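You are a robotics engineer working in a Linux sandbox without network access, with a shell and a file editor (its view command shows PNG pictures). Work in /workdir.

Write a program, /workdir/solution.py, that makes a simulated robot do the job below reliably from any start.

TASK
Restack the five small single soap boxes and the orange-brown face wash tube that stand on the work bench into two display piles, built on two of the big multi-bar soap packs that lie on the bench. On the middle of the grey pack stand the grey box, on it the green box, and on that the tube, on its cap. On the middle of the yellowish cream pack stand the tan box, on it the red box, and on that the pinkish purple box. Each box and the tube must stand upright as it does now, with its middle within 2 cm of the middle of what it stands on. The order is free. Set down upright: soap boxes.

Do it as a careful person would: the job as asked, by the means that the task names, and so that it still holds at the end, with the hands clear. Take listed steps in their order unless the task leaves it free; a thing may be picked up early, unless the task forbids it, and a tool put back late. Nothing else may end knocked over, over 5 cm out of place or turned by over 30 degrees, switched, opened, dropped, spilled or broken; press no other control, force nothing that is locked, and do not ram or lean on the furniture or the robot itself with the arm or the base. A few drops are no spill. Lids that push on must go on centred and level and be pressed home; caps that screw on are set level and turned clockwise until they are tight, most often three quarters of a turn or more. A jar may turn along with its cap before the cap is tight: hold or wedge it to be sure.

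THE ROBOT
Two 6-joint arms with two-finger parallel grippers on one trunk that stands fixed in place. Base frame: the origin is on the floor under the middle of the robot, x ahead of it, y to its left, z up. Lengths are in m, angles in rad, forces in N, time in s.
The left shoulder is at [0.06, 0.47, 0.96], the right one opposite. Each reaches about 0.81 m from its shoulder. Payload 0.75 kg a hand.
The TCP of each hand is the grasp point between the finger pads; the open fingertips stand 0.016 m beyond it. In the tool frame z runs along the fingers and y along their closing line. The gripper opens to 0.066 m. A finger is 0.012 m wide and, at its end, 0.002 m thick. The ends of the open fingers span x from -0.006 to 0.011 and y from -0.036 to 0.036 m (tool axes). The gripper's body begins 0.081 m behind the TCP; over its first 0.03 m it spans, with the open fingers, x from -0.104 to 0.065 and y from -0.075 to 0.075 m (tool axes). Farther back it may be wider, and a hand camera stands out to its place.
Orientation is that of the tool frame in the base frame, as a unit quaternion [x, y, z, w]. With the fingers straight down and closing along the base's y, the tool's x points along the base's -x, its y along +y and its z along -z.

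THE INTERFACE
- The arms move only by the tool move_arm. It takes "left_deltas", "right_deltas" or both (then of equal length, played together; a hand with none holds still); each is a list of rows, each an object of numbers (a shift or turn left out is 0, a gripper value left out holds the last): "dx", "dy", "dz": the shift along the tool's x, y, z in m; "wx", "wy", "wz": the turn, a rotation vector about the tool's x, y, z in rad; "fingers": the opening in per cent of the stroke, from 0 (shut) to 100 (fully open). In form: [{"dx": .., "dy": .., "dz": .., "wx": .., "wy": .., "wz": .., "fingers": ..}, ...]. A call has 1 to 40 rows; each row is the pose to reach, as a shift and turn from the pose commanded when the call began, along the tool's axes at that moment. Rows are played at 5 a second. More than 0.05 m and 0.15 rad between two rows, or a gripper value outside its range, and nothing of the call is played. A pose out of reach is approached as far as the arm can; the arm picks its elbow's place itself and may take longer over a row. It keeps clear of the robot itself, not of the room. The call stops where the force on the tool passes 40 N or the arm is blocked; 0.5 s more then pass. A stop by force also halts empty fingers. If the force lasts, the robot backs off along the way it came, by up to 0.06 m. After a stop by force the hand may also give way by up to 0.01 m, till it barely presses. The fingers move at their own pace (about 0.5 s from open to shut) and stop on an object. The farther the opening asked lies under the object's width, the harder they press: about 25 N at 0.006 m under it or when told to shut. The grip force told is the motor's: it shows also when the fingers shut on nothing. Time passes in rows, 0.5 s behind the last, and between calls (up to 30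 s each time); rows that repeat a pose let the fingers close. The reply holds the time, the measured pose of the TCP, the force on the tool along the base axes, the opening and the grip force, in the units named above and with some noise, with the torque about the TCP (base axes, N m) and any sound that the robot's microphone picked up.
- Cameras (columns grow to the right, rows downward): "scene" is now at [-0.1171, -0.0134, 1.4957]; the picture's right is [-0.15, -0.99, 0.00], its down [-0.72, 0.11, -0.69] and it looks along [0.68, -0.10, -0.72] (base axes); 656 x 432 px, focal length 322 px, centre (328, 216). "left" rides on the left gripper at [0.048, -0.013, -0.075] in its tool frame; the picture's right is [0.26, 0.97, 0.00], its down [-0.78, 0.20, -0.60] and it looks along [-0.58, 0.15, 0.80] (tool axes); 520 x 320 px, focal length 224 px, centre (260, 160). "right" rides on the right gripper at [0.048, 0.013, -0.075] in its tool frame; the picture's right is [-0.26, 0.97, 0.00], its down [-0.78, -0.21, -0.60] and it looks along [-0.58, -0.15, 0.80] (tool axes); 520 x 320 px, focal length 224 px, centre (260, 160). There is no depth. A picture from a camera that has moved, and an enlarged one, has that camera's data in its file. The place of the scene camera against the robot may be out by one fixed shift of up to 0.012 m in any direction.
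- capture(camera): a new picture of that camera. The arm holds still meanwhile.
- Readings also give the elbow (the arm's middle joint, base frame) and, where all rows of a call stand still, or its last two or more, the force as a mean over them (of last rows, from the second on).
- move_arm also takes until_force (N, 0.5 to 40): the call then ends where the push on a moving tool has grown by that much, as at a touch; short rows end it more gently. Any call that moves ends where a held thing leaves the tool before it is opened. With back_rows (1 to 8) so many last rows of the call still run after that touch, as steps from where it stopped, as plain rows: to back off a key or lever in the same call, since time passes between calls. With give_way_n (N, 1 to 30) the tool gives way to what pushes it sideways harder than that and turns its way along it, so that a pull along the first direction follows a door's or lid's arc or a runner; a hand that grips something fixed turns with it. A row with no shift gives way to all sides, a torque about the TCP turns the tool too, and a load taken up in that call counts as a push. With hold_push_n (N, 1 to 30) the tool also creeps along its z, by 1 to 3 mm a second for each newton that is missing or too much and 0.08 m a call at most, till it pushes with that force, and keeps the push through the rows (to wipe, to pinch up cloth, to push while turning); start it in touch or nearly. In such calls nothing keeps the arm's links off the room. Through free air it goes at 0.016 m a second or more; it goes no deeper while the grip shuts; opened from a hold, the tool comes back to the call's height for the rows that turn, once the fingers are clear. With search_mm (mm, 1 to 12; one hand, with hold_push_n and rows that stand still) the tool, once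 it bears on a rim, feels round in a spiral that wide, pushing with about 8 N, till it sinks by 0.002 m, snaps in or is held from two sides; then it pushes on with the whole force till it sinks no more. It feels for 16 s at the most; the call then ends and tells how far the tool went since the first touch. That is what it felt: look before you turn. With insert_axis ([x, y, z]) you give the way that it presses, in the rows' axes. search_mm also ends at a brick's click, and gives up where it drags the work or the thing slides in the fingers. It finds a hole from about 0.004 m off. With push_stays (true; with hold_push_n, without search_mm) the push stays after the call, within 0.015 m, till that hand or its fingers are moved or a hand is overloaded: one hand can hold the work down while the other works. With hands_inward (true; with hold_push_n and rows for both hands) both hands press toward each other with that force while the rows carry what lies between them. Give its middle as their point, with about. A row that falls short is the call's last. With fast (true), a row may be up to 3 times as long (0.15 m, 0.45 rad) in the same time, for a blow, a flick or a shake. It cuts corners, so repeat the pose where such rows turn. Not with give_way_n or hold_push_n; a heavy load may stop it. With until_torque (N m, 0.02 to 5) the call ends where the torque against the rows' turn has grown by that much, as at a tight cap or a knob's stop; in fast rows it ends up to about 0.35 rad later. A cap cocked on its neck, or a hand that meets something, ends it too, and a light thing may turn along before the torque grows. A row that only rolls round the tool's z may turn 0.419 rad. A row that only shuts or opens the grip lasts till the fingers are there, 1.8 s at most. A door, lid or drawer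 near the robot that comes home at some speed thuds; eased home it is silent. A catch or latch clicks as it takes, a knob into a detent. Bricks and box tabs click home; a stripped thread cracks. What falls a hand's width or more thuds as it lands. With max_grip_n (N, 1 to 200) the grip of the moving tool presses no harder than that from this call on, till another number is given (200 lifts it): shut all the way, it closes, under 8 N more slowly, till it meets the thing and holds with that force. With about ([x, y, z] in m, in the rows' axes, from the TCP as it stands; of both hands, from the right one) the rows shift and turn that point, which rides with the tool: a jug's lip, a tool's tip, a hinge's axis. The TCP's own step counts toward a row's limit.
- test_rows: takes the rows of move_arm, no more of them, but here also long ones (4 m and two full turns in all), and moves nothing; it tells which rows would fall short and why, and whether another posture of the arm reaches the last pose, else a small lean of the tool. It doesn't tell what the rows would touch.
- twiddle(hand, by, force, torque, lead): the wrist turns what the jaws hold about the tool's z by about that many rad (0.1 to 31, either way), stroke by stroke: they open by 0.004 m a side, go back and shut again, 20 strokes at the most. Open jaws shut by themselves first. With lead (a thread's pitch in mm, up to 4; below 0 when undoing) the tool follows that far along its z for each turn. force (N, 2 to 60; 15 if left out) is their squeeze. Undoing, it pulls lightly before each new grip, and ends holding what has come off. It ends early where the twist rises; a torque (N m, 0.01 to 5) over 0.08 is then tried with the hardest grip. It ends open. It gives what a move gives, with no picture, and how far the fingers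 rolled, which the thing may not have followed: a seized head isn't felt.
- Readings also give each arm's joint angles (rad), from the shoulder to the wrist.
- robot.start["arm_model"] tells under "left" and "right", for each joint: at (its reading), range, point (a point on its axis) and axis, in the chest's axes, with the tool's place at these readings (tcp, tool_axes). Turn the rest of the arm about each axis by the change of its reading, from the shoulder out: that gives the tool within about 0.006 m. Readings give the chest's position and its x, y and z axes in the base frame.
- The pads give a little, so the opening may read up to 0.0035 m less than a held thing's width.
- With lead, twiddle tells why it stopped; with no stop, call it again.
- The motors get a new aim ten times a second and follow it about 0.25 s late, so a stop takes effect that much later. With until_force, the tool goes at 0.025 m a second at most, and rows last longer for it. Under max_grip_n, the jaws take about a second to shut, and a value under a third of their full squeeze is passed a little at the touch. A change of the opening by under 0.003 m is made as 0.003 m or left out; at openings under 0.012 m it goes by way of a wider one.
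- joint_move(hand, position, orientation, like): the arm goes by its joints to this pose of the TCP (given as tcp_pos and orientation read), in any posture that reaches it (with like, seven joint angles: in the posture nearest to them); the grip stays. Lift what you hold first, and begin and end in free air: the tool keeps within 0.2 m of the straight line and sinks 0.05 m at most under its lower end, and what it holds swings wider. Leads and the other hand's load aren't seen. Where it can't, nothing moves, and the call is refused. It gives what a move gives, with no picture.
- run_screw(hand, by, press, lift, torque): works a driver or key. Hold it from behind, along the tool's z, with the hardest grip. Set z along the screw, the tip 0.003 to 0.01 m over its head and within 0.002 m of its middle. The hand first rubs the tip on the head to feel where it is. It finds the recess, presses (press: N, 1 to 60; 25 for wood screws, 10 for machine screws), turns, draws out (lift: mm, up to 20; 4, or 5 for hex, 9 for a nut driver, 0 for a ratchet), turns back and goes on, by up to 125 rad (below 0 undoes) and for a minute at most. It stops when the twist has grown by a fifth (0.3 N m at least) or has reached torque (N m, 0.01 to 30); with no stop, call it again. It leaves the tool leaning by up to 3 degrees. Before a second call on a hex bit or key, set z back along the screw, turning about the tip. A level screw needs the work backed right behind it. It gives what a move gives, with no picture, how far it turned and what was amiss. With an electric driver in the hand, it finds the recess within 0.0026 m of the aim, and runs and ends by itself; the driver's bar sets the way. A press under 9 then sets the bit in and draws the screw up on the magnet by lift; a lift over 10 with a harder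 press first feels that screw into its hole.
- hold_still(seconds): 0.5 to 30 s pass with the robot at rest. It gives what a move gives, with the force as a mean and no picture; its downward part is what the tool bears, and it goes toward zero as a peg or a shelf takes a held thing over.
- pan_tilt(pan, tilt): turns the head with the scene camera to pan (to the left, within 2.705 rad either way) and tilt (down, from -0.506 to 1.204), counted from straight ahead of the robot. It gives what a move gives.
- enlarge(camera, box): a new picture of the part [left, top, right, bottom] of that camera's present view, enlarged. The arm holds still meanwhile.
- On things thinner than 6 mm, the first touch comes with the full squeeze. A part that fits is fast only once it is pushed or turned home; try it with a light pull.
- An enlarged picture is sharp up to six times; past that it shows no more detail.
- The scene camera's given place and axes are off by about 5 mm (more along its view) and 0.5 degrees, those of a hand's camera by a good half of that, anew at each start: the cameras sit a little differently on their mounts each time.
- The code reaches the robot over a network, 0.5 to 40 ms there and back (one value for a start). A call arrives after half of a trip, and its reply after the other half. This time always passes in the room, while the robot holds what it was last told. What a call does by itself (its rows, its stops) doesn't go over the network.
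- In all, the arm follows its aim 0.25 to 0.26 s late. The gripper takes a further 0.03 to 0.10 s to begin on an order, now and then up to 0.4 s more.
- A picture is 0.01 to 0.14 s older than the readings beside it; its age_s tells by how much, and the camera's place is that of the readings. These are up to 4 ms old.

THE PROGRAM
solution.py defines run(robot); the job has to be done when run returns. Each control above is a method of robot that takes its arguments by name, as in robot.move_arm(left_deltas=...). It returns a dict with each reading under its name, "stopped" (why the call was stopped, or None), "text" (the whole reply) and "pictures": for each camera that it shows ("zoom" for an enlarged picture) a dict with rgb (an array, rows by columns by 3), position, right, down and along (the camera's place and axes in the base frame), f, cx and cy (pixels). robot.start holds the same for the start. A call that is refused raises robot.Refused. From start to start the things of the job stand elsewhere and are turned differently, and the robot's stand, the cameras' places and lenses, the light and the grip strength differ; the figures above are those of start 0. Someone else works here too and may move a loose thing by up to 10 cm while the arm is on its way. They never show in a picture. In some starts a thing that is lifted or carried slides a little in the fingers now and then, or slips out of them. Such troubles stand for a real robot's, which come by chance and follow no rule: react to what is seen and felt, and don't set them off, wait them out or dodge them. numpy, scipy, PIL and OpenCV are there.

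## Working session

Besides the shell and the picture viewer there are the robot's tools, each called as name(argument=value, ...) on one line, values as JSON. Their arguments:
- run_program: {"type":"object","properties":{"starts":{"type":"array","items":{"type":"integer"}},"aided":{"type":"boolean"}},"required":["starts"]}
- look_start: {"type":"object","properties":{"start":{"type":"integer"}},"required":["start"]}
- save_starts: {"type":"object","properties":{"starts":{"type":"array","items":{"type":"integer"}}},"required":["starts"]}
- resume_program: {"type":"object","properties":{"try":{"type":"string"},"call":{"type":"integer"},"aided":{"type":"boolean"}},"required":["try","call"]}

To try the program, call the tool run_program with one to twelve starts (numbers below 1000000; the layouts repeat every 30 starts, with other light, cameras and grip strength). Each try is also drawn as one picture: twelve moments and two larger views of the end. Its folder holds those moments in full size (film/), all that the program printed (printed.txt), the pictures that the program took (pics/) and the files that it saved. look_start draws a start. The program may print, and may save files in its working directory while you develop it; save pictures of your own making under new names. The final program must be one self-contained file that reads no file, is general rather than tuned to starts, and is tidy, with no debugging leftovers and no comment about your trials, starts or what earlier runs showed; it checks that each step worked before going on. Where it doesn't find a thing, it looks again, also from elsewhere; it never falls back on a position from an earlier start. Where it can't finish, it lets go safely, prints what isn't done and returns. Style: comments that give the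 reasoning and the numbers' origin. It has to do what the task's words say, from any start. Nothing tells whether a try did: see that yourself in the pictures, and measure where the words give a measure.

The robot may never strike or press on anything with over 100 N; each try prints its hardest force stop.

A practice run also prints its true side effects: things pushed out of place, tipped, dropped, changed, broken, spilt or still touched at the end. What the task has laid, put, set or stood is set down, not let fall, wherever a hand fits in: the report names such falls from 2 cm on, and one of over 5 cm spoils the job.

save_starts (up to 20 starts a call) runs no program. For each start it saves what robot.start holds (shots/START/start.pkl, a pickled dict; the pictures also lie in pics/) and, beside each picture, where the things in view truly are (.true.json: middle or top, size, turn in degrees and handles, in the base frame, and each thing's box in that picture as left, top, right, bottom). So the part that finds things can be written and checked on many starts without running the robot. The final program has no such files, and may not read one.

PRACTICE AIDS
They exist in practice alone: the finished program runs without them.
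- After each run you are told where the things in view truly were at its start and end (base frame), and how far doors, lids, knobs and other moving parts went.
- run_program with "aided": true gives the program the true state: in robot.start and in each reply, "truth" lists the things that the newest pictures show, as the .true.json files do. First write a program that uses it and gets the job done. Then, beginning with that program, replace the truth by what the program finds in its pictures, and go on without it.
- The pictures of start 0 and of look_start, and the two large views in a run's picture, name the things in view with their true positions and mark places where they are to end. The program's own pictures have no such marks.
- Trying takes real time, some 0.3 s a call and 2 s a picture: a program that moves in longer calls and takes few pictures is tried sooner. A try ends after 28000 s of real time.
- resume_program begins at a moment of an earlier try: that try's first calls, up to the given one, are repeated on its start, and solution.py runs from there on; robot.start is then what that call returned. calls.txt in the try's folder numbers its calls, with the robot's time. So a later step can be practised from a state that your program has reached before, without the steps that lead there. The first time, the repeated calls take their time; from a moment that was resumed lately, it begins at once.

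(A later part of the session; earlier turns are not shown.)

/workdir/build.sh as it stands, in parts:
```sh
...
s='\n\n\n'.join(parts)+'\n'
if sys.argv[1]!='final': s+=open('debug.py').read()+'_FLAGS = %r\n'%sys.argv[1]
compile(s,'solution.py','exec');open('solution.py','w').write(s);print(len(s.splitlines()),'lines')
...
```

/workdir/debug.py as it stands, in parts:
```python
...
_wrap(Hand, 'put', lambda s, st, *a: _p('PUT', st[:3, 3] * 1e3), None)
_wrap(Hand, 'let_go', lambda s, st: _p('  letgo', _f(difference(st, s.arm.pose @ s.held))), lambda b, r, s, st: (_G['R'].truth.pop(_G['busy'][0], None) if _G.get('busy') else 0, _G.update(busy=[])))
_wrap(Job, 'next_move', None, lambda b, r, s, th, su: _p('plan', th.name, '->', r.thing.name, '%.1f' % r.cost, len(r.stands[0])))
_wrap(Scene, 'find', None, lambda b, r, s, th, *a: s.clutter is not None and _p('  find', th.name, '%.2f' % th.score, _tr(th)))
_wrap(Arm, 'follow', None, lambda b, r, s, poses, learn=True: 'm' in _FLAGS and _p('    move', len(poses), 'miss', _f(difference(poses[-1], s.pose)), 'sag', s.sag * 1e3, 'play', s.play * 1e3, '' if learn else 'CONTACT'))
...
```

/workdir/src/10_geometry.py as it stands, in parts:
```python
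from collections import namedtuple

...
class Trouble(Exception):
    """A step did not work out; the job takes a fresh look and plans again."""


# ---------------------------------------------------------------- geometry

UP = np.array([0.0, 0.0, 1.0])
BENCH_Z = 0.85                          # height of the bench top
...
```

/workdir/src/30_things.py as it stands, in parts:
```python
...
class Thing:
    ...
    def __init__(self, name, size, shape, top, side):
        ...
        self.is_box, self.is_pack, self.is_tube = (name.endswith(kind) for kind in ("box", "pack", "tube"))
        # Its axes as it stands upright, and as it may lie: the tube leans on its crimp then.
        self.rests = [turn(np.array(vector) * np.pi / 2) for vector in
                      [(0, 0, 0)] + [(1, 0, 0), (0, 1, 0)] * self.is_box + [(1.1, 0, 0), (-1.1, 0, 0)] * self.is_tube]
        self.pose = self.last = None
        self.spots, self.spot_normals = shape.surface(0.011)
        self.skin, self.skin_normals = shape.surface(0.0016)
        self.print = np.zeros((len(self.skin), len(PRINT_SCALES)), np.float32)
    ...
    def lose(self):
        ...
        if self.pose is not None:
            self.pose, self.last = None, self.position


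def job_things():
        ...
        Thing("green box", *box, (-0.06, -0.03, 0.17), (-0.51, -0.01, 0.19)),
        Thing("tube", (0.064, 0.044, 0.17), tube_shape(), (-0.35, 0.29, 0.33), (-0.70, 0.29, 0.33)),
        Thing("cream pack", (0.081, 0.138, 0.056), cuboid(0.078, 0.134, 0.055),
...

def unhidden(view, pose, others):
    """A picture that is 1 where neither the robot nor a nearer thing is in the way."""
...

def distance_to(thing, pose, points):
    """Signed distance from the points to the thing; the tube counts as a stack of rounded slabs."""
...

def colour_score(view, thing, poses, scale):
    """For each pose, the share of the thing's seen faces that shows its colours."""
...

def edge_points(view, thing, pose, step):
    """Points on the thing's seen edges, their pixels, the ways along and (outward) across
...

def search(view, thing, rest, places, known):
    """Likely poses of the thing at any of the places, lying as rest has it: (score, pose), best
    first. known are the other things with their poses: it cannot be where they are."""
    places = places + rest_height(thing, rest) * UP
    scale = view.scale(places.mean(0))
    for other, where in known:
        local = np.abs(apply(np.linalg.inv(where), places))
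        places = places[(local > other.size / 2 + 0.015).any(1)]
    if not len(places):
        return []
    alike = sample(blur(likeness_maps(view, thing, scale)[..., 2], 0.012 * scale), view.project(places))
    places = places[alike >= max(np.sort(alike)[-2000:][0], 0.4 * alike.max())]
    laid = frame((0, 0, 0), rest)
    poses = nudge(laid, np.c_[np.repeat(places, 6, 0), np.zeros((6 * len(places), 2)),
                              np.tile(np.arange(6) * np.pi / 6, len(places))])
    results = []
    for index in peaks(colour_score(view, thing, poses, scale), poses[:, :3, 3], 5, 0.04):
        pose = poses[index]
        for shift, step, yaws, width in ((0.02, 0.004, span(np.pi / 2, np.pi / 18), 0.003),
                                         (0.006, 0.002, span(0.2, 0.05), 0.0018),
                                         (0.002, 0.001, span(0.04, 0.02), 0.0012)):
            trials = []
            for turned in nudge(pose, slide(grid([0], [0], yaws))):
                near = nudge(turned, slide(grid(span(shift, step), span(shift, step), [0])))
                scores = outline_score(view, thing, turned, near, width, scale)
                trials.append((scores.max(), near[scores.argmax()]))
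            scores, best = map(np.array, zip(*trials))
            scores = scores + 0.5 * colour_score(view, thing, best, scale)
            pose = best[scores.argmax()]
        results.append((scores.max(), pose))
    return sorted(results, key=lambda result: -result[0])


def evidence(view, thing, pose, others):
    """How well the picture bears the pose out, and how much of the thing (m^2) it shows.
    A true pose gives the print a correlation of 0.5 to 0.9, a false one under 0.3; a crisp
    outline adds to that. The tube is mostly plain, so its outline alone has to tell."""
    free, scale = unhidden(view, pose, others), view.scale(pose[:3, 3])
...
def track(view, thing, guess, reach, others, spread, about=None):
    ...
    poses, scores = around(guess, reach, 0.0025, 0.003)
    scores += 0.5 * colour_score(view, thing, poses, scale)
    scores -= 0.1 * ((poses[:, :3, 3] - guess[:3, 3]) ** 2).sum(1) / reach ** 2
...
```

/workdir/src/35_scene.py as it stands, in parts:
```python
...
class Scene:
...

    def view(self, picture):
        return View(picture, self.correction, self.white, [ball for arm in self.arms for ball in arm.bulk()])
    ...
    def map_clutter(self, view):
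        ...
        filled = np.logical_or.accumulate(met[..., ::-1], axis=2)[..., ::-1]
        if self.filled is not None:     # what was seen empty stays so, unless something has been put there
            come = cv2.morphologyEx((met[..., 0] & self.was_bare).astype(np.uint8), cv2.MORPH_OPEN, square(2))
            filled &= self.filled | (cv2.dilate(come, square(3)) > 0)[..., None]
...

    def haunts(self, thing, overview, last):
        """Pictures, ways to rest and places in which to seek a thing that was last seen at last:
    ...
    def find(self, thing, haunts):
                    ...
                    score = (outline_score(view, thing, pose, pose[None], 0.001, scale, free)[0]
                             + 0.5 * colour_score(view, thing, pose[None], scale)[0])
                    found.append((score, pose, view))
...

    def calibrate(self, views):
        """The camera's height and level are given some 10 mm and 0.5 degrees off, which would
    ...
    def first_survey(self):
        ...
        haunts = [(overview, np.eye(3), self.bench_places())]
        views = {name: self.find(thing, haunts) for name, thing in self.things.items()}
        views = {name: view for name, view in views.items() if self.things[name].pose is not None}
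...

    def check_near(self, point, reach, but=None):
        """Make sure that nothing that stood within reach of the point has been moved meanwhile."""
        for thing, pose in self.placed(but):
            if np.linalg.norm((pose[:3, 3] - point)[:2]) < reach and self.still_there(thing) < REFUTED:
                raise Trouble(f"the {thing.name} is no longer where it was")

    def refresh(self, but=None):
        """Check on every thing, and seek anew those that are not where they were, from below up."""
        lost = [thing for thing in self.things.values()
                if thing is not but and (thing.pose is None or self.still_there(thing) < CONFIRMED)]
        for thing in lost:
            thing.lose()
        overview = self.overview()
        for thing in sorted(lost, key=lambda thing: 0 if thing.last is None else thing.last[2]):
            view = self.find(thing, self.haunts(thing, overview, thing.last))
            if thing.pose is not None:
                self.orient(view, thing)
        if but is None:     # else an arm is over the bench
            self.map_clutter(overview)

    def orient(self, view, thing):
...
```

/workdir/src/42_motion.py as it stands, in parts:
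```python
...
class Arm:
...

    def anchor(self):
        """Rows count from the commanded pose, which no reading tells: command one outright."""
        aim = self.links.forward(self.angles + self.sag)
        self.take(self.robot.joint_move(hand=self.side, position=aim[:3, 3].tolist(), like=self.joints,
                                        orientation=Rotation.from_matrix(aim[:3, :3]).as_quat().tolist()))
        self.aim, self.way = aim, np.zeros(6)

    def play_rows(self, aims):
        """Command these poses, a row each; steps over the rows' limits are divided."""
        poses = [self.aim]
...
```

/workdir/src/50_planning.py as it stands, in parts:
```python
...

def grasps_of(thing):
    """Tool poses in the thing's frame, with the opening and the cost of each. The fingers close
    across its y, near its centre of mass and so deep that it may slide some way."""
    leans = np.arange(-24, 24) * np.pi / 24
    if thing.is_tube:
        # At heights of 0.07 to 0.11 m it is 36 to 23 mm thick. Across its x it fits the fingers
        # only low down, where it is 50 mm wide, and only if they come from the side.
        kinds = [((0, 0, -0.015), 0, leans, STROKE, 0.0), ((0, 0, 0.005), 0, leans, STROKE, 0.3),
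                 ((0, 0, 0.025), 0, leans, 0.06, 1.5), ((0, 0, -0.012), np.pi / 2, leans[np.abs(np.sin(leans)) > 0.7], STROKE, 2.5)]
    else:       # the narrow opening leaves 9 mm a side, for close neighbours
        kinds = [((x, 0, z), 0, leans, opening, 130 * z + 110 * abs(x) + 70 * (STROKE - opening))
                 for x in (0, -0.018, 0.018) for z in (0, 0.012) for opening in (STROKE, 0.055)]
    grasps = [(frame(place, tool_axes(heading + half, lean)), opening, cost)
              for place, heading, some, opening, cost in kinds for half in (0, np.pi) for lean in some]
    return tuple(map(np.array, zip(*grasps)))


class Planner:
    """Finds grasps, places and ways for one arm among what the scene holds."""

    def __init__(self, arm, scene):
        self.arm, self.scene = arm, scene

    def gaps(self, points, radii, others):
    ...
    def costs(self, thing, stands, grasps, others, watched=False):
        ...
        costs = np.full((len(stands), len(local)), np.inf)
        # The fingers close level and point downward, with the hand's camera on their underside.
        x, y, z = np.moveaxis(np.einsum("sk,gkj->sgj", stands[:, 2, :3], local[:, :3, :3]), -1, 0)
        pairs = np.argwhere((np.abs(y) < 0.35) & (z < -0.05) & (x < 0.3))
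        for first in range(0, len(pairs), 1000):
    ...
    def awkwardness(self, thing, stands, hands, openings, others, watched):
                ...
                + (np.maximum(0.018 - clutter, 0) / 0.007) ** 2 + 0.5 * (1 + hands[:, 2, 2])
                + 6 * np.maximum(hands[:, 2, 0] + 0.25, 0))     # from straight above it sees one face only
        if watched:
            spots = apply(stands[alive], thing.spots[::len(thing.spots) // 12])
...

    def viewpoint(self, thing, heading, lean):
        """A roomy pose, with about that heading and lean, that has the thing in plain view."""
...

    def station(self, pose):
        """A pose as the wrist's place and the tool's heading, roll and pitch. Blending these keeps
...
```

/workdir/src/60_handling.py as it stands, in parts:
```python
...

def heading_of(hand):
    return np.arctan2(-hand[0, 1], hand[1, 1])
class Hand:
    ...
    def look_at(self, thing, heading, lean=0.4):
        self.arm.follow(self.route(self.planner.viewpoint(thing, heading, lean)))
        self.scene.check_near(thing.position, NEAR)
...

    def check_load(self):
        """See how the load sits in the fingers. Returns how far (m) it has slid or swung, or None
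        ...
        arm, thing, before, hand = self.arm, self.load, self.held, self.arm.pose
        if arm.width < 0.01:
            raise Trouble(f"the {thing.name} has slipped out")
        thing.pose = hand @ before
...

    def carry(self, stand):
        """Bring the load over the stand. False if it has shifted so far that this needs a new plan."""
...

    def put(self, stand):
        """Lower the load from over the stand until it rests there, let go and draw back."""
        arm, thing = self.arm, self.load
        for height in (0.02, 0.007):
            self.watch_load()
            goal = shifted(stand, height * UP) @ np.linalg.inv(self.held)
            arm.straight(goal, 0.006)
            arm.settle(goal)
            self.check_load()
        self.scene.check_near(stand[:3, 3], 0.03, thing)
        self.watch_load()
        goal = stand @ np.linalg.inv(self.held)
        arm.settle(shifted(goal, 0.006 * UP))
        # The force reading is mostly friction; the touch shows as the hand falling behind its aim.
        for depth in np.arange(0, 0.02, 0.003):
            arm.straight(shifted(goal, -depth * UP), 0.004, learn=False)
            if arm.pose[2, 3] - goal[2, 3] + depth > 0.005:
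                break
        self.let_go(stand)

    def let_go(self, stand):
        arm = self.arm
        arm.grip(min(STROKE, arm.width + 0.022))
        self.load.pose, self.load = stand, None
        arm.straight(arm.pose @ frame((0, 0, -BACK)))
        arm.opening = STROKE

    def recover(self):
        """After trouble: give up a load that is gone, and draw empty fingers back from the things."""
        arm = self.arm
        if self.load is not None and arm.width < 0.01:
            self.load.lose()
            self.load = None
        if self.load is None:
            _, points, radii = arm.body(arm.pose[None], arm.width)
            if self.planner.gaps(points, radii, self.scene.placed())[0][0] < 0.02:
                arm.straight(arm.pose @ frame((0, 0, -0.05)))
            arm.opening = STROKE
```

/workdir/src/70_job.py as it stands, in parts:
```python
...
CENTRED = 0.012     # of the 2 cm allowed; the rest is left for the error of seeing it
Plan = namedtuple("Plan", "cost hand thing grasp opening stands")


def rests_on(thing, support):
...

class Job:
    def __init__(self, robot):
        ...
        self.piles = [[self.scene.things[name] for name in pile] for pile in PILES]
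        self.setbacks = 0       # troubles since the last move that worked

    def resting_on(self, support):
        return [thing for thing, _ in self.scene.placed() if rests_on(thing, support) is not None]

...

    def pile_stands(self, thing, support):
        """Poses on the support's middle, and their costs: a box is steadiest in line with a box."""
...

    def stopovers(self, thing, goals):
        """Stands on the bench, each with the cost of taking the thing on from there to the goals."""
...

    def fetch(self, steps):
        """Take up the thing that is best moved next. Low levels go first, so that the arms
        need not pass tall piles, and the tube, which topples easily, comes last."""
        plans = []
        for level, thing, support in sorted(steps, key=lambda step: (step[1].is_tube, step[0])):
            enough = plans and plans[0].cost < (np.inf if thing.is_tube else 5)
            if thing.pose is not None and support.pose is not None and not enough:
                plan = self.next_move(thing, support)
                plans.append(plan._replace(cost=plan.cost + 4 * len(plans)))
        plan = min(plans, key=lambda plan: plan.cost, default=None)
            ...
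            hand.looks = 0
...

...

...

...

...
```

```bash
cd /workdir && export OMP_NUM_THREADS=1 OPENBLAS_NUM_THREADS=1 && cp -r src src_012 && python - <<'E'
from ed import *
T='src/30_things.py'
sub(T,'tube_shape(), (-0.35, 0.29, 0.33), (-0.70, 0.29, 0.33))','tube_shape(), (-0.45, 0.36, 0.42), (-0.82, 0.39, 0.45))')
cut(T,'def unhidden(','def distance_to(','''def distances(view, others):
    """A picture of how far off the nearest of the others is; 9 m where there is none."""
    image = np.full(view.size[::-1], 9, np.float32)
    for other, where in sorted(others, key=lambda pair: -np.linalg.norm(pair[1][:3, 3] - view.eye)):
        if ((apply(where, other.shape.corners) - view.eye) @ view.pose[:3, 2]).min() > 0.01:
            cv2.fillConvexPoly(image, silhouette(view, other, where), np.linalg.norm(where[:3, 3] - view.eye))
    return image


def unhidden(view, pose, others):
    """A picture that is 1 where neither the robot nor a nearer thing is in the way."""
    return view.clear() * (distances(view, others) > np.linalg.norm(pose[:3, 3] - view.eye) - 1e-5)


''')
cut(T,'def colour_score(','def edge_points(','''def colour_score(view, thing, poses, scale, depth):
    """For each pose, the share of the thing's faces that shows its colours. depth is the picture
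    of the other things' distances: their colours are no sign of a thing behind them."""
    maps, scores = likeness_maps(view, thing, scale), []
    for some in np.array_split(poses, len(poses) // 500 + 1):
        pixels = view.project(apply(some, thing.spots))
        weight = np.maximum(facing(view, some, thing.spots, thing.spot_normals), 0)
        side, top, _ = np.moveaxis(sample(maps, pixels), -1, 0)
        value = np.where(some[:, 2, :3] @ thing.spot_normals.T > 0.7, top, side)
        seen = view.holds(pixels) & (sample(depth, pixels) > np.linalg.norm(some[:, None, :3, 3] - view.eye, axis=2))
        scores.append((np.where(seen, value, 0.2) * weight).sum(1) / weight.sum(1))
    return np.concatenate(scores)


''')
cut(T,'def search(','def evidence(','''def search(view, thing, rest, places, known):
    """Likely poses of the thing at any of the places, lying as rest has it: (score, pose), best
    first. known are the other things with their poses: it cannot be where they are."""
    places = places + rest_height(thing, rest) * UP
    for other, where in known:
        places = places[distance_to(other, where, places) > 0.012]
    if not len(places):
        return []
    scale, depth, pixels = view.scale(places.mean(0)), distances(view, known), view.project(places)
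    alike = likeness_maps(view, thing, scale)[..., 2]
    alike = np.where(sample(depth, pixels) > np.linalg.norm(places - view.eye, axis=1),
                     *(sample(blur(image, 0.012 * scale), pixels) for image in (alike, alike * (depth > 8))))
    places = places[alike >= max(np.sort(alike)[-2000:][0], 0.4 * alike.max())]
    poses = nudge(frame((0, 0, 0), rest), np.c_[np.repeat(places, 12, 0), np.zeros((12 * len(places), 2)),
                                                np.tile(np.arange(12) * np.pi / 6, len(places))])
    if not thing.is_tube or rest[2, 2] > 0.9:       # half a turn leaves its outline the same
        poses = poses.reshape(-1, 12, 4, 4)[:, :6].reshape(-1, 4, 4)
    results = []
    for index in peaks(colour_score(view, thing, poses, scale, depth), poses[:, :3, 3], 5, 0.04):
        pose = poses[index]
        free = unhidden(view, pose, known)
        for shift, step, yaws, width in ((0.02, 0.004, span(np.pi / 2, np.pi / 18), 0.003),
                                         (0.006, 0.002, span(0.2, 0.05), 0.0018),
                                         (0.002, 0.001, span(0.04, 0.02), 0.0012)):
            trials = []
            for turned in nudge(pose, slide(grid([0], [0], yaws))):
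                near = nudge(turned, slide(grid(span(shift, step), span(shift, step), [0])))
                scores = outline_score(view, thing, turned, near, width, scale, free)
                trials.append((scores.max(), near[scores.argmax()]))
            scores, best = map(np.array, zip(*trials))
            scores = scores + 0.5 * colour_score(view, thing, best, scale, depth)
            pose = best[scores.argmax()]
        results.append((scores.max(), pose))
    return sorted(results, key=lambda result: -result[0])


''')
sub(T,'scores += 0.5 * colour_score(view, thing, poses, scale)','scores += 0.5 * colour_score(view, thing, poses, scale, distances(view, others))')
sub(T,'[(1.1, 0, 0), (-1.1, 0, 0)] * self.is_tube','[(1.08, 0, 0)] * self.is_tube')
sub('src/35_scene.py','colour_score(view, thing, pose[None], scale)[0])','colour_score(view, thing, pose[None], scale, distances(view, known))[0])')
E
python t10.py; sed -i 's/true\[None\],ov.scale(true\[:3,3\]))/true[None],ov.scale(true[:3,3]),distances(ov,[]))/' t23.py; python t23.py
```

```text
0 score [1.4, 1.28, 1.3, 1.16, 1.13, 1.25, 1.13, 1.24] err z -0.4 tilt 0.04 max 0.4 [-0.86, 0.67] 10s
1 score [1.47, 1.32, 1.34, 1.22, 1.23, 1.04, 1.17, 1.27] err z 0.5 tilt 0.12 max 1.0 [-0.73, 0.79] 8s
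2 score [1.43, 1.1, 1.22, 1.23, 1.12, 1.06, 0.98, 1.1] err z 0.3 tilt 0.13 max 0.6 [-0.83, 0.69] 8s
3 score [1.49, 1.32, 1.37, 1.3, 1.23, 1.1, 1.19, 1.25] err z -0.1 tilt 0.07 max 0.8 [-0.73, 0.79] 7s
4 score [1.47, 1.11, 1.32, 1.24, 1.26, 1.26, 1.17, 1.29] err z 0.3 tilt 0.14 max 0.9 [-0.83, 0.69] 7s
5 score [1.46, 1.28, 1.25, 1.31, 1.15, 1.16, 1.21, 1.29] err z -1.0 tilt 0.22 max 1.2 [-0.83, 0.7] 8s
6 score [1.46, 1.32, 1.22, 1.08, 0.98, 1.12, 1.23, 1.37] err z -0.3 tilt 0.11 max 0.6 [-0.83, 0.71] 8s
7 score [1.42, 1.27, 1.3, 1.18, 1.19, 1.03, 1.02, 1.36] err z 0.4 tilt 0.10 max 0.8 [-0.82, 0.72] 9s
8 score [1.49, 1.27, 1.27, 1.23, 1.28, 0.93, 1.12, 1.18] err z -0.7 tilt 0.08 max 0.9 [-0.88, 0.64] 9s
9 score [1.46, 1.33, 1.41, 1.31, 1.36, 1.2, 1.12, 1.31] err z 1.0 tilt 0.08 max 0.7 [-0.77, 0.75] 9s
10 score [1.39, 1.2, 1.25, 1.22, 1.2, 1.08, 1.18, 1.31] err z -0.6 tilt 0.19 max 0.5 [-0.69, 0.84] 11s
11 score [1.47, 1.26, 1.38, 1.37, 0.95, 1.09, 1.19, 1.22] err z 0.3 tilt 0.11 max 1.1 [-0.78, 0.74] 8s

[ 5.29  -0.016  0.006]
1.358561463255044 [0.511 0.432 0.935]
1.2786317060463868 [0.508 0.431 0.935]
1.1580440477529934 [0.529 0.445 0.935]
0.8188590654131601 [0.55  0.46  0.935]
0.6860189403536983 [0.597 0.481 0.935]
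[0.532] [1]
```

```bash
cd /workdir && export OMP_NUM_THREADS=1 OPENBLAS_NUM_THREADS=1 && python - <<'E'
from ed import *
T='src/30_things.py'
sub(T,'''        self.pose = self.last = None
''','''        self.pose = self.last = None
        self.alarms = 0         # how often it seemed gone, and was not
''')
sub(T,'''            self.pose, self.last = None, self.position
''','''            self.pose, self.last, self.alarms = None, self.position, 0
''')
S='src/35_scene.py'
sub(S,'''        if self.filled is not None:     # what was seen empty stays so, unless something has been put there
''','''        # What was seen empty stays so, unless something has been put there or has gone astray.
        if self.filled is not None and not self.missing():
''')
sub(S,'''    def view(self, picture):''','''    def missing(self):
        return [thing for thing in self.things.values() if thing.pose is None]

    def view(self, picture):''')
cut(S,'    def haunts(','    def calibrate(','''    def haunts(self, thing, view, closer):
        """Pictures, ways to rest and places in which to seek a thing: on the bench and on what
        stands near its last place, upright first and then knocked over."""
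        places = self.bench_places()
        levels = [(view, places[view.holds(view.project(places))])]
        for other, where in self.placed(thing):
            near = thing.last is None or np.linalg.norm((where[:3, 3] - thing.last)[:2]) < 0.2
            if near and not (other.is_tube or thing.is_pack):
                top = where[:3, 3] + rest_height(other, -where[:3, :3]) * UP
                levels.append((closer(thing, frame(top + thing.size[2] / 2 * UP), 0.05),
                               top + grid(span(0.05, 0.005), span(0.05, 0.005), [0])))
        return [(view, rest, places) for rest in thing.rests for view, places in levels]

    def find(self, thing, haunts, closer):
        """Seek the thing and check the likeliest places in the views that closer gives.
        Sets its pose, or None; returns the view that showed it."""
        known, found = self.placed(thing), [(FOUND, None, None)]
        for view, rest, places in haunts:
            results = search(view, thing, rest, places, known)
            for score, pose in results[:2]:
                if score > max(results[0][0] - 0.15, FOUND / 2):
                    view = closer(thing, pose)
                    pose = settle_on_level(view, thing, pose, known)
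                    scale, free = view.scale(pose[:3, 3]), unhidden(view, pose, known)
                    score = (outline_score(view, thing, pose, pose[None], 0.001, scale, free)[0]
                             + 0.5 * colour_score(view, thing, pose[None], scale, distances(view, known))[0])
                    found.append((score, pose, view))
            if max(result[0] for result in found) > 1.05:       # beyond doubt
                break
        thing.score, thing.pose, view = max(found, key=lambda result: result[0])
        return view

    def find_again(self, thing, view, closer):
        """Seek a thing that has gone astray. Its outline fits several ways round; the print tells
        which is meant, and faces that were never seen count neither for nor against."""
        view = self.find(thing, self.haunts(thing, view, closer), closer)
        if view is not None:
            halves = [(0, 0, 0), (0, 0, np.pi)] + [(np.pi, 0, 0), (0, np.pi, 0)] * thing.is_box
            others = self.placed(thing)
            free = unhidden(view, thing.pose, others)
            poses = [settle_on_level(view, thing, thing.pose @ frame((0, 0, 0), turn(half)), others) for half in halves]
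            matches = [print_score(view, thing, pose, pose[None], 1, free) for pose in poses]
            thing.pose = poses[np.argmax([(match[0] - 0.35) * area[0] for match, area in matches])]
            learn_print(view, thing, thing.pose, others)

''')
sub(S,'self.find(thing, haunts) for name','self.find(thing, haunts, self.close_up) for name')
cut(S,'    def check_near(',None,'''    def check_near(self, point, reach, but=None):
        """Make sure that nothing that stood within reach of the point has been moved meanwhile.
        After two false alarms over a thing, it is the arm's shadow rather than the thing."""
        for thing, pose in self.placed(but):
            near = np.linalg.norm((pose[:3, 3] - point)[:2]) < reach
            if near and thing.alarms < 2 and self.still_there(thing) < REFUTED:
                thing.alarms += 1
                raise Trouble(f"the {thing.name} is no longer where it was")

    def refresh(self, but=None):
        """Check on every thing, and seek anew those that are not where they were, from below up."""
        for thing, _ in self.placed(but):
            if self.still_there(thing) < CONFIRMED:
                thing.lose()
        overview = self.overview()
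        for thing in sorted(self.missing(), key=lambda thing: 0 if thing.last is None else thing.last[2]):
            self.find_again(thing, overview, self.close_up)
        if but is None:     # else an arm is over the bench
            self.map_clutter(overview)
''')
M='src/42_motion.py'
cut(M,'    def anchor(','    def play_rows(','''    def anchor(self):
        """Rows count from the commanded pose, which no reading tells: command one outright."""
        self.aim, self.way = self.read, np.zeros(6)     # so it is after a stop
        aim = self.links.forward(self.angles + self.sag)
        self.take(self.robot.joint_move(hand=self.side, position=aim[:3, 3].tolist(), like=self.joints,
                                        orientation=Rotation.from_matrix(aim[:3, :3]).as_quat().tolist()))
        self.aim = aim

''')
P='src/50_planning.py'
cut(P,'def grasps_of(','class Planner','''def grasps_of(thing):
    """Tool poses in the thing's frame, with the opening and the cost of each. The fingers close
    near its centre of mass and so deep that it may slide some way, across its y if they can."""
    leans = np.arange(-24, 24) * np.pi / 24
    across_x, across_y, across_z = turn(np.pi / 2 * UP), np.eye(3), turn([np.pi / 2, 0, 0])
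    if thing.is_tube:
        # At heights of 0.07 to 0.11 m it is 36 to 23 mm thick. Across its x it fits the fingers
        # only low down, where it is 50 mm wide, and only if they come from the side.
        kinds = [((0, 0, -0.015), across_y, leans, STROKE, 0.0), ((0, 0, 0.005), across_y, leans, STROKE, 0.3),
                 ((0, 0, 0.025), across_y, leans, 0.06, 1.5)]
        kinds += [((0, y, -0.012), across_x, leans[np.abs(np.sin(leans)) > 0.7], STROKE, 2.5 + 200 * abs(y))
                  for y in span(0.006, 0.006)]
    else:       # the narrow opening leaves 9 mm a side, for close neighbours
        kinds = [((x, 0, z), across_y, leans, opening, 130 * abs(z) + 110 * abs(x) + 70 * (STROKE - opening))
                 for x in span(0.018, 0.018) for z in (0, 0.012) for opening in (STROKE, 0.055)]
        kinds += [((x, -side * 0.008, 0), across_z, leans[side * np.cos(leans) > 0.5], STROKE, 60 * abs(x))
                  for x in span(0.018, 0.018) for side in (-1, 1)]      # for a box that lies flat
    grasps = [(frame(place, axes @ tool_axes(half, sign * lean)), opening, cost)
              for place, axes, some, opening, cost in kinds for half, sign in ((0, 1), (np.pi, -1)) for lean in some]
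    return tuple(map(np.array, zip(*grasps)))


''')
sub(P,'''        # The fingers close level and point downward, with the hand's camera on their underside.
''','''        # The fingers close level and point downward, if need be with the hand's camera above them.
''')
sub(P,'(x < 0.3))','(x < 0.72))')
sub(P,'''                + 6 * np.maximum(hands[:, 2, 0] + 0.25, 0))     # from straight above it sees one face only
''','''                + 6 * np.maximum(hands[:, 2, 0] + 0.25, 0)      # from straight above the camera sees one face only
                + 20 * np.maximum(hands[:, 2, 0] - 0.3, 0))
''')
cut(P,'    def viewpoint(','    def station(','''    def viewpoint(self, target, heading, lean, distance, thing=None):
        """A roomy pose, with about that heading, lean and distance, that has the target (where
        the thing stands) in plain view."""
        choices = grid(span(1.5, 0.3), [0.1, 0.35, 0.6, 0.85], distance + np.arange(4) * 0.03)
        poses = np.array([frame(target, tool_axes(heading + swing, slant)) @ frame((0.035, 0, -back))
                          for swing, slant, back in choices])
        strain, points, radii = self.arm.body(poses, STROKE)
        gap, clutter = self.gaps(points, radii, self.scene.placed())
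        sight = np.linspace(target, apply(poses, np.array([[0.048, 0, -0.075]]))[:, 0], 12, axis=1)
        free = self.gaps(sight, 0.0, self.scene.placed(thing))[0]
        cost = (np.abs(choices[:, 0]) + np.abs(choices[:, 1] - lean) + 8 * choices[:, 2] + strain ** 2
                + 100 * (np.maximum(0.05 - gap, 0) + np.maximum(0.03 - clutter, 0) + np.maximum(0.025 - free, 0)))
        cost[(strain > 0.8) | (gap < 0.03)] = np.inf
        if not np.isfinite(cost.min()):
            raise Trouble(f"the {self.arm.side} hand has no place to look from")
        return poses[cost.argmin()]

''')
H='src/60_handling.py'
sub(H,'self.planner.viewpoint(thing, heading, lean)','self.planner.viewpoint(thing.position, heading, lean, 0.11, thing)')
sub(H,'''    def check_load(self):''','''    def seek(self, thing):
        """Look for a thing that the head can't see: from the side, and from higher than the tube."""
        target = np.r_[(MID_BENCH if thing.last is None else thing.last)[:2], BENCH_Z + 0.03]
        heading = np.arctan2(*(target - self.arm.links.shoulder)[1::-1]) - 0.5 * np.sign(self.home[1, 3])
        self.arm.follow(self.route(self.planner.viewpoint(target, heading, 0.35, 0.22)))
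        view = self.arm.view()
        self.scene.find_again(thing, view, lambda *_: view)

    def check_load(self):''')
sub(H,'''        if arm.width < 0.01:
            raise''','''        if arm.width < EMPTY:
            raise''')
sub(H,'''def heading_of(hand):''','''EMPTY = 0.003       # fingers that shut further hold nothing, not even the tube by its crimp


def heading_of(hand):''')
cut(H,'    def pick(','    def carry(','''    def scoop(self, goal):
        """A box that lies flat leaves the open fingers 1 mm a side. With the hand rolled, one
        finger comes down beside it and pushes it a little; then the other swings down over its edge."""
        tip = frame((0, STROKE / 2, 0.016))
        for out, back, roll in ((0.006, 0.04, 0.25), (0.006, 0.019, 0.25), (-0.003, 0.019, 0.25),
                                (-0.005, 0.019, 0.0), (-0.005, 0.0, 0.0)):
            stop = goal @ tip @ frame((0, out, -back), turn([roll, 0, 0])) @ np.linalg.inv(tip)
            self.arm.straight(stop, 0.008)
            self.arm.settle(stop)

    def close_in(self, thing, grasp):
        """From BACK before the grasp, bring the fingers around the thing, looking on the way."""
        arm, tight = self.arm, thing.is_box and abs(grasp[2, 1]) > 0.5
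        self.scene.check_near(thing.position, NEAR)
        for back in (0.04, 0.04) if tight else (0.04, 0.0, 0.0):
            # Either camera's word will do: the head's only refines less.
            if not self.sight(thing) and self.scene.still_there(thing) <= CONFIRMED:
                raise Trouble(f"neither camera shows the {thing.name} in its place")
            stop = thing.pose @ grasp @ frame((0, 0, -back))
            if np.linalg.norm(stop[:3, 3] - arm.pose[:3, 3]) > 0.01:
                arm.straight(stop)
            arm.settle(stop, 0.002 + back / 40)
        if tight:
            self.scoop(thing.pose @ grasp)

    def pick(self, thing, grasp, opening):
        """Take the thing up. If it slides toward the fingertips as it is lifted, set it back and
        take hold again."""
        arm = self.arm
        for retries in (2, 1, 0):
            arm.opening, stand = opening, thing.pose
            arm.follow(self.route(stand @ grasp @ frame((0, 0, -BACK))))
            self.close_in(thing, grasp)
            arm.grip(0.0)
            self.load, self.held = thing, np.linalg.inv(arm.pose) @ thing.pose
            self.check_load()
            arm.straight(shifted(arm.pose, (LIFT + 0.004) * UP), 0.007)     # the load makes the arm sag
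            if (self.check_load() or 0) < 0.015 or not retries:
                return
            self.put(stand)

''')
cut(H,'    def put(',None,'''    def put(self, stand):
        """Lower the load from over the stand until it rests there, let go and draw back."""
        arm, thing = self.arm, self.load
        for height in (0.02, 0.007):
            if thing.position[2] - stand[2, 3] > height - 0.005:
                self.watch_load()
                goal = shifted(stand, height * UP) @ np.linalg.inv(self.held)
                arm.straight(goal, 0.006)
                arm.settle(goal)
                self.check_load()
        self.scene.check_near(stand[:3, 3], 0.03, thing)
        self.watch_load()
        goal = stand @ np.linalg.inv(self.held)
        arm.settle(shifted(goal, 0.006 * UP))
        self.touch_down(goal, 0.02)
        thing.pose = stand
        self.let_go()

    def touch_down(self, start, most):
        """Lower the hand from start until the load rests, or by most. The force reading is
        mostly friction; the touch shows as the hand falling behind its aim."""
        for depth in np.arange(0, most, 0.003):
            self.arm.straight(shifted(start, -depth * UP), 0.004, learn=False)
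            if self.arm.pose[2, 3] - start[2, 3] + depth > 0.005:
                return

    def let_go(self):
        arm = self.arm
        arm.grip(min(STROKE, arm.width + 0.022))
        self.load = None
        arm.straight(arm.pose @ frame((0, 0, -BACK)))
        arm.opening = STROKE

    def withdraw(self):
        """Take the hand home, unless it holds something. A load that has slipped out is given
        room as if it stood right below, until it has been found."""
        arm, gone = self.arm, None
        if self.load is not None:
            if arm.width >= EMPTY:
                return
            gone, self.load = self.load, None
            below = arm.pose @ self.held
            gone.pose = shifted(below, -min(0.05, below[2, 3] - BENCH_Z - gone.size[2] / 2) * UP)
        try:
            _, points, radii = arm.body(arm.pose[None], arm.width)
            if self.planner.gaps(points, radii, self.scene.placed())[0][0] < 0.02:
                arm.straight(arm.pose @ frame((0, 0, -0.05)))
            arm.opening = STROKE
            self.park()
        finally:
            if gone is not None:
                gone.lose()

    def abandon(self):
        """Set the load down on whatever is below it, by touch alone."""
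        self.load.pose = self.arm.pose @ self.held
        self.touch_down(self.arm.pose, self.load.position[2] - BENCH_Z)
        self.load.pose = self.arm.pose @ self.held
        self.let_go()
''')
J='src/70_job.py'
sub(J,'"cost hand thing grasp opening stands")','"cost hand thing grasp opening stands stand")')
sub(J,'''        self.setbacks = 0       # troubles since the last move that worked
''','''        self.setbacks = 0       # troubles since the last move that worked
        self.tried = []         # the plans begun since then
        self.moves = Counter()  # how often each thing has been moved
''')
sub('src/10_geometry.py','import namedtuple','import Counter, namedtuple')
cut(J,'    def pile_stands(','    def stopovers(','''    def pile_stands(self, thing, support, above=0.0):
        """Poses on or above the support's middle, and their costs: a box is steadiest in line with a box."""
        yaws = np.arange(48) * np.pi / 24
        middle = support.position + UP * ((support.size[2] + thing.size[2]) / 2 + above)
        stands = nudge(frame(middle, support.pose[:3, :3]), slide(np.c_[0 * yaws, 0 * yaws, yaws]))
        return stands, np.abs(np.sin(yaws)) * (thing.is_box and support.is_box)

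    def bench_stands(self, thing, rests=(np.eye(3),), claimed=()):
        """Poses on bare parts of the bench, out of the way of the piles and of the claimed balls,
        and their costs."""
        scene = self.scene
        places = grid(np.arange(0.28, 0.62, 0.03), np.arange(-0.56, 0.57, 0.04), [BENCH_Z + 0.01])
        room = np.minimum(scene.look_up(distance_transform_edt(scene.on_bench) * CELL, places),
                          scene.look_up(scene.clutter, places))
        for other, where in scene.placed(thing):
            room = np.minimum(room, distance_to(other, where, places) - 0.03 * other.is_pack)
        cost = 30 * np.maximum(0.11 - room, 0) + 3 * np.linalg.norm((places - thing.position)[:, :2], axis=1)
        for points, radii in claimed:
            apart = points - places[:, None]
            apart[..., 2] = np.maximum(apart[..., 2] - thing.size[2], 0)
            cost += 60 * np.maximum(0.07 - (np.linalg.norm(apart, axis=2) - radii).min(1), 0)
        cost[room < 0.065] = np.inf
        chosen = peaks(-cost, places, 14 // len(rests), 0.055)
        yaws = np.arange(12) * np.pi / 6
        stands = [frame((*places[index, :2], BENCH_Z + rest_height(thing, rest)), turn(yaw * UP) @ rest)
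                  for index in chosen for rest in rests for yaw in yaws]
        return np.reshape(stands, (-1, 4, 4)), np.repeat(cost[chosen], len(rests) * len(yaws))

    def plan(self, thing, stands, hands, without=None):
        """The least awkward way to bring the thing from where it is to one of the stands,
        supposing that without were out of the way."""
        others = [pair for pair in self.scene.placed(thing) if pair[0] is not without]
        grasps, best = grasps_of(thing), Plan(np.inf, None, thing, None, None, stands, None)
        for hand in hands:
            take = hand.planner.costs(thing, thing.pose[None], grasps, others)[0] + grasps[2]
            for tried in self.tried:        # what has just failed is not done the same way again
                if tried.hand is hand and tried.thing is thing:
                    take += 3 * (np.linalg.norm(grasps[0] - tried.grasp, axis=(1, 2)) < 0.5)
            usable = np.flatnonzero(np.isfinite(take))
            leave = hand.planner.costs(thing, stands[0], [column[usable] for column in grasps], others, True)
            total = take[usable] + leave + stands[1][:, None]
            if total.min(initial=np.inf) < best.cost:
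                row, column = np.unravel_index(total.argmin(), total.shape)
                best = Plan(total.min(), hand, thing, grasps[0][usable[column]], grasps[1][usable[column]],
                            stands, stands[0][row])
        return best

''')
cut(J,'    def stopovers(','    def fetch(','''    def by_way_of(self, thing, stopovers, goals):
        """A move to one of the stopovers, with the cost of taking the thing on to the goals included."""
        grasps, others = grasps_of(thing), self.scene.placed(thing)
        onward = np.full(len(stopovers[0]), np.inf)
        for hand in self.hands:
            leave = hand.planner.costs(thing, goals[0], grasps, others, True) + goals[1][:, None] + grasps[2]
            leave = leave.min(0, initial=np.inf)
            usable = np.flatnonzero(leave < leave.min() + 12)
            take = hand.planner.costs(thing, stopovers[0], [column[usable] for column in grasps], others)
            onward = np.minimum(onward, (take + leave[usable]).min(1, initial=np.inf))
        return self.plan(thing, (stopovers[0], stopovers[1] + onward), self.hands)

    def claims(self, but):
        """Balls over the room that the hands will need to take up the boxes that are still to be piled."""
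        claimed = []
        for pack, *things in self.piles:
            for level, thing in enumerate(things):
                loose = thing.is_box and thing is not but and thing.pose is not None and on_bench(thing)
                if loose and pack.pose is not None:
                    plan = self.plan(thing, self.pile_stands(thing, pack, level * thing.size[2]), self.hands, but)
                    if np.isfinite(plan.cost):
                        poses = [pose @ plan.grasp @ frame((0, 0, -back))
                                 for pose in (thing.pose, plan.stand) for back in (0, BACK)]
                        _, points, radii = plan.hand.arm.body(np.array(poses), STROKE)
                        claimed.append((points.reshape(-1, 3), np.tile(radii, len(poses))))
        return claimed

    def aside(self, thing):
        """A move that stands the thing on the bench, or first what lies on it. A hand turns a
        thing by a quarter at most, so a box that lies flat or upside down is stood on end first."""
        for other in self.resting_on(thing):
            return self.aside(other)
        stands = self.bench_stands(thing, claimed=self.claims(thing))
        plan = self.plan(thing, stands, self.hands)
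        if thing.is_box and not np.isfinite(plan.cost):
            ends = [turn([0, angle, 0]) for angle in (np.pi / 2, -np.pi / 2)]
            return self.by_way_of(thing, self.bench_stands(thing, ends), stands)
        return plan

    def next_move(self, thing, support):
        """Straight to the pile if that is easy; else by way of the bench, with a new grasp;
        else whatever is in the way is set aside. Each extra move costs, the more so if repeated."""
        for other in self.resting_on(thing) + self.resting_on(support):
            if other is not thing:
                return self.aside(other)
        goals = self.pile_stands(thing, support)
        plans = [self.plan(thing, goals, self.hands)]
        if plans[0].cost > 7:
            upright = tilt(thing.pose) < 0.3
            plan = self.by_way_of(thing, self.bench_stands(thing), goals) if upright else self.aside(thing)
            plans.append(dearer(plan, 3 + 2 * self.moves[thing]))
        for other, where in self.scene.placed(thing):
            least = cheapest(plans).cost
            if least > 12 and on_bench(other) and not other.is_pack and np.linalg.norm(where[:3, 3] - thing.position) < 0.25:
                freed = self.plan(thing, goals, self.hands, other).cost + 5 + 4 * self.moves[other]
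                if freed < least:
                    plans.append(dearer(self.aside(other), freed))
        return cheapest(plans)

''')
sub(J,'''class Job:''','''def on_bench(thing):
    return thing.position[2] - rest_height(thing, thing.pose[:3, :3]) < BENCH_Z + 0.012


def dearer(plan, cost):
    return plan._replace(cost=plan.cost + cost)


def cheapest(plans):
    return min(plans, key=lambda plan: plan.cost)


class Job:''')
cut(J,'    def fetch(','    def deliver(','''    def fetch(self, steps):
        """Take up the thing that is best moved next. Low levels go first, so that the arms
        need not pass tall piles, and the tube, which topples easily, comes last."""
        plans = []
        for _, thing, support in sorted(steps, key=lambda step: (step[1].is_tube, step[0])):
            enough = plans and plans[0].cost < (np.inf if thing.is_tube else 5)
            if thing.pose is not None and support.pose is not None and not enough:
                plans.append(dearer(self.next_move(thing, support), 4 * len(plans)))
        if not plans or not np.isfinite(cheapest(plans).cost):
            raise Trouble("nothing that is left can be found and reached")
        plan = cheapest(plans)
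        hand, thing = plan.hand, plan.thing
        try:
            heading = heading_of(thing.pose @ plan.grasp)
            if not any(hand.look_at(thing, heading + swing, lean) for swing, lean in ((0, 0.4), (0.6, 0.7), (-0.6, 0.7))):
                hand.looks = 0
                raise Trouble(f"the hand's camera does not show the {thing.name} in its place")
            better = self.plan(thing, plan.stands, [hand])      # that look has cleared up the clutter
            plan = better if np.isfinite(better.cost) else plan
        finally:
            self.tried.append(plan)
        hand.pick(thing, plan.grasp, plan.opening)
        self.moves[thing] += 1
        return plan

''')
cut(J,'    def unload(',None,'''    def unload(self, hand):
        """A load left over from trouble goes on to its pile if it can, else to the bench."""
        thing = hand.load
        hand.check_load()
        self.scene.refresh(thing)
        for _, due, support in self.open_steps():
            free = support.pose is not None and self.resting_on(support) in ([], [thing])
            if due is thing and free and self.setbacks < 3:
                with suppress(Awkward):
                    return self.deliver(hand, self.pile_stands(thing, support))
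        with suppress(Awkward):
            return self.deliver(hand, self.bench_stands(thing))
        rests = [turn(np.array(vector) * np.pi / 2) for vector in ((0, 1, 0), (0, -1, 0), (0, 2, 0))]
        self.deliver(hand, self.bench_stands(thing, rests * thing.is_box + thing.rests[1:2] + [thing.rests[1].T]))

    def step(self):
        """One move of one thing. True if there was nothing left to do."""
        for hand in self.hands:
            hand.withdraw()
            if hand.load is not None:
                self.unload(hand)
                hand.withdraw()
        if self.scene.filled is None:
            self.scene.first_survey()
        self.scene.refresh()
        if not self.open_steps():
            return True
        for hand in self.hands:
            hand.true_up()
            for thing in self.scene.missing():
                with suppress(Trouble):
                    hand.seek(thing)
            hand.withdraw()
        if self.open_steps():
            plan = self.fetch(self.open_steps())
            self.deliver(plan.hand, plan.stands)
        return False

    def give_up(self):
        for hand in self.hands:
            with suppress(*self.mishaps):
                if hand.load is not None and hand.arm.width >= EMPTY:
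                    hand.abandon()
                hand.withdraw()
        for pile in self.piles:
            for support, thing in zip(pile, pile[1:]):
                if not stands_on(thing, support):
                    print(f"Not done: the {thing.name} is not seen to stand on the {support.name}.")

    def run(self):
        for hand in self.hands:
            hand.arm.anchor()
            hand.arm.straight(hand.home, 0.03, learn=False)
        self.scene.aim_head()
        for _ in range(40):     # six moves do it if nothing is in the way and nothing slips
            try:
                if self.step():
                    print("Both piles stand.")
                    return
                self.setbacks, self.tried = 0, []
            except self.mishaps as trouble:
                print(f"Trouble: {trouble}.")
                self.setbacks += 1
                if self.setbacks > 6:
                    break
        self.give_up()


def run(robot):
    Job(robot).run()
''')
sub(J,'''        self.setbacks = 0       # troubles''','''        self.mishaps = Trouble, robot.Refused, ValueError, cv2.error    # the last two from useless pictures
        self.setbacks = 0       # troubles''')
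sub(J,'''raise Trouble(f"the {thing.name} can't be set down there as it is held")''','''raise Awkward(f"the {thing.name} can't be set down there as it is held")''')
sub('src/10_geometry.py','''plans again."""
''','''plans again."""


class Awkward(Trouble):
    """A load sits in the fingers so that it can't be set down where it should."""
''')
sub('src/10_geometry.py','namedtuple\n','namedtuple\nfrom contextlib import suppress\n')
sub('t12.py','class R: pass','class R:\n    Refused=KeyError')
sub('t12.py','viewpoint(th,hd,.4)','viewpoint(th.position,hd,.4,.11,th)')
sub('t12.py','th.pose=stand\n','th.pose=stand;J.tried=[]\n')
sub('debug.py',"lambda s, st: _p('  letgo', _f(difference(st, s.arm.pose @ s.held))), lambda b, r, s, st:","lambda s: _p('  letgo', _f(difference(s.load.pose, s.arm.pose @ s.held))), lambda b, r, s:")
E
(python t12.py 0 1 2 3 4 5 6 7 8 9 10 11 12 13 14 > a.txt 2>&1 & python t12.py 15 16 17 18 19 20 21 22 23 24 25 26 27 28 29 > b.txt 2>&1; wait); cat a.txt b.txt
```

```text
 0 tan  r> 22  2.4|red  r> 29  3.4|purp r> 45  1.1|grey l> 29  9.1|gree l> 37  2.0|tube l> 67  4.5 18s
 1 grey l> 45  1.7|tan  r> 22  1.8|gree l> 29  2.4|red  r> 22  3.8|purp r> 37  0.7|tube l> 67  2.2 4s
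 2 tan  r> 37  2.3|grey l> 15  8.8|gree l> 15  0.8|red  r_ 15  3.1|red  r> 45  0.8|purp r_  7  8.3|purp r> 52  1.2|tube l> 59 22.9 34s
 3 grey l> 45  1.9|gree l> 52  0.9|tan  r_ 15  4.8|tan  r> 59  3.5|red  r> 59  5.1|purp r_ 22 28.3|purp r> 67  7.2|tube l> 67  2.8 19s
 4 grey l> 52  3.2|tan  r> 22  2.1|gree l> 52  1.2|red  r> 45  5.8|purp r> 45  1.0|tube l_  7  6.5|tube l> 75  1.1 6s
 5 grey r> 37  1.9|tan  r> 15  1.4|gree r> 59  5.0|red  r> 15  1.2|purp r> 37  0.6|tube l> 75  1.9 6s
 6 grey l> 22  2.4|tan  l> 52  4.6|gree l> 29  1.4|red  r> 45  1.0|purp r> 52  0.8|tube l> 75  1.0 5s
 7 grey r> 45  5.3|tan  r> 22  1.6|gree l> 52  1.5|red  r> 29  0.5|purp r> 37  0.7|tube l> 75  1.1 6s
 8 grey l> 45  4.8|tan  r> 45  2.2|red  r> 52  1.5|purp r> 52  2.3|gree l_ 15  4.2|gree l> 52  2.7|tube l> 82  4.7 16s
 9 grey l> 22  3.0|tan  r> 22  1.6|gree l> 52  1.2|red  r> 29  0.5|purp r> 29  9.9|tube l> 59  3.0 11s
10 grey l> 15  1.4|tan  r> 37  2.9|gree l> 45  0.9|red  r> 52  1.0|purp r_  7  9.3|purp r> 52  0.8|tube l> 75  1.1 15s
11 grey l> 22  1.9|tan  r> 45  4.0|gree l> 37  0.7|red  r> 52  2.4|purp r> 59 15.9|tube l> 74  1.1 10s
12 grey l> 15  2.3|tan  r> 52  1.6|gree l> 37  0.8|red  r> 52  1.0|purp r> 52  1.6|tube l> 75  1.0 7s
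13 grey l> 52  1.5|tan  l> 59  3.6|gree l> 37  1.2|red  r> 59  4.4|purp r> 59  6.4|tube l> 75  1.0 5s
14 grey l> 29  2.2|gree l> 52  0.5|red  r_ 15  3.1|tan  r> 22  9.9|red  r> 29  0.6|purp r> 37  0.6|tube l> 67  1.8 24s
15 grey l> 37  2.3|tan  r> 15  1.6|gree l> 45  0.9|red  r> 15  1.2|purp r> 29  1.8|tube l> 75  1.2 6s
16 grey l> 45  5.8|tan  r> 22  1.6|gree l> 52  0.9|red  r> 29  0.4|purp r> 37  0.6|tube l> 75  1.1 6s
17 tan  r> 45  1.8|red  r> 45  1.4|purp r> 52  2.9|tube l_ 52  4.3|grey l> 59  5.5|gree l> 59  7.1|tube l> 82  8.0 35s
18 grey l> 37  1.8|tan  l> 52  3.0|gree l> 37  0.7|red  r> 45  3.0|purp r> 52  1.7|tube l> 67  2.3 5s
19 grey l> 15  1.6|tan  r> 37  2.0|gree l> 22  1.3|red  r> 45  2.9|purp r> 52  1.7|tube l> 75  1.1 5s
20 grey l> 37  5.9|gree l> 52  1.0|tan  r_ 15  3.1|tan  r> 52  1.8|red  r> 52  1.1|purp r> 52  2.2|tube l> 75  1.5 18s
21 grey l> 15  1.8|gree l> 29  1.9|tan  r_ 15  3.3|tan  r> 52  1.8|red  r> 52  1.8|purp r> 52  3.0|tube l> 59  3.3 15s
22 grey l> 52  1.6|tan  l> 59  4.6|gree l> 45  1.0|red  r> 59  9.1|purp r> 67 11.0|tube l> 59  3.4 9s
23 grey l> 15  3.8|tan  r> 15  1.4|gree l> 29  0.7|red  r> 15  7.4|purp r> 37  0.7|tube l> 75  1.1 8s
24 grey l> 45  2.1|tan  r> 22  4.5|gree l> 37  4.6|red  r> 29  0.5|purp r> 37  0.9|tube l> 75  1.2 4s
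25 grey l> 15  1.4|tan  l> 52  1.8|gree l> 15  0.4|red  r> 52  2.6|purp r> 52  2.5|tube l> 75  1.0 6s
26 grey l> 45  1.9|tan  r> 29  3.6|red  r> 22  2.0|purp r> 37  0.9|gree l_  7  7.9|gree l> 52  0.9|tube l> 67  2.9 10s
27 grey l> 37  4.5|tan  r> 37  2.0|red  r> 45  0.8|purp r> 52  1.0|gree l> 37  6.5|tube l> 75  1.2 4s
28 grey l> 15  2.4|tan  l> 52  2.4|gree l> 15  0.3|red  r> 37  6.3|purp r> 52  2.4|tube l> 52  2.7 6s
29 grey l> 52  1.6|tan  r> 29  1.6|gree l> 45  1.2|red  r> 37  1.1|purp r> 45  1.0|tube l> 75  1.1 5s
```

```bash
cd /workdir && export OMP_NUM_THREADS=1 OPENBLAS_NUM_THREADS=1 && python - <<'E'
from ed import *
T='src/30_things.py'
cut(T,'        # Its axes as it stands upright','        self.pose = self.last','''        # Its axes as it stands upright, and in the ways it may lie: a box on either end or
        # flat, the tube on either side, where it leans 7 degrees onto its crimp.
        quarters = [(0, 1, 0), (1, 0, 0)] * self.is_box + [(1.08, 0, 0)] * self.is_tube
        self.rests = [[np.eye(3)]] + [list(turn(np.outer([1, -1], axis) * np.pi / 2)) for axis in quarters]
''')
sub('src/35_scene.py','[(view, rest, places) for rest in thing.rests for','[(view, rests[0], places) for rests in thing.rests for')
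J='src/70_job.py'
sub(J,'''            ends = [turn([0, angle, 0]) for angle in (np.pi / 2, -np.pi / 2)]
            return self.by_way_of(thing, self.bench_stands(thing, ends), stands)''','''            return self.by_way_of(thing, self.bench_stands(thing, thing.rests[1]), stands)''')
cut(J,'''        with suppress(Awkward):
            return self.deliver(hand, self.bench_stands(thing))''','    def step(','''        for rests in thing.rests:
            with suppress(Awkward):
                return self.deliver(hand, self.bench_stands(thing, rests))
        hand.abandon()

''')
s=open('debug.py').read()
s=s.replace("def run(robot):\n","""_step = Job.step
def _dropping(job):
    if 'd' in _FLAGS and job.scene.filled is None:
        job.scene.first_survey()
        for h in job.hands: h.true_up(); h.withdraw()
        rng = np.random.default_rng(int(abs(job.scene.things['tube'].position[0]) * 1e6))
        for name in _DROPS:
          try:
            th = job.scene.things[name]; plan = job.plan(th, job.bench_stands(th), job.hands); h = plan.hand
            h.look_at(th, heading_of(th.pose @ plan.grasp)); h.pick(th, plan.grasp, plan.opening); h.carry(plan.stand)
            spin = th.pose[:3, :3] @ [[0.55, 0, 0], [-0.55, 0, 0], [0.3, 0.5, 0]][rng.integers(3 if th.is_box else 2)]
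            h.arm.straight(nudge(h.arm.pose, np.r_[0, 0, 0.02, spin])); h.arm.grip(STROKE); job.scene.robot.hold_still(seconds=1.0)
            h.arm.straight(shifted(h.arm.pose, 0.02 * UP)); h.arm.grip(0.0); _G.update(busy=[]); _p('DROPPED', name)
            h.withdraw(); job.scene.refresh()
          except Trouble as e: _p('drop trouble', e); h.withdraw(); job.scene.refresh()
    return _step(job)
Job.step = _dropping
_DROPS = ('tube', 'grey box', 'tan box')
def run(robot):
""")
s=s.replace("_wrap(Scene, 'find', None, lambda b, r, s, th, *a: s.clutter is not None and _p('  find', th.name, '%.2f' % th.score, _tr(th)))","_wrap(Scene, 'find_again', None, lambda b, r, s, th, *a: _p('  find', th.name, '%.2f' % th.score, _tr(th), _G['R'].truth.get(th.name, {}).get('centre'), _G['R'].truth.get(th.name, {}).get('tilt')))")
open('debug.py','w').write(s)
E
./build.sh xd
```

```text
1923 lines
```

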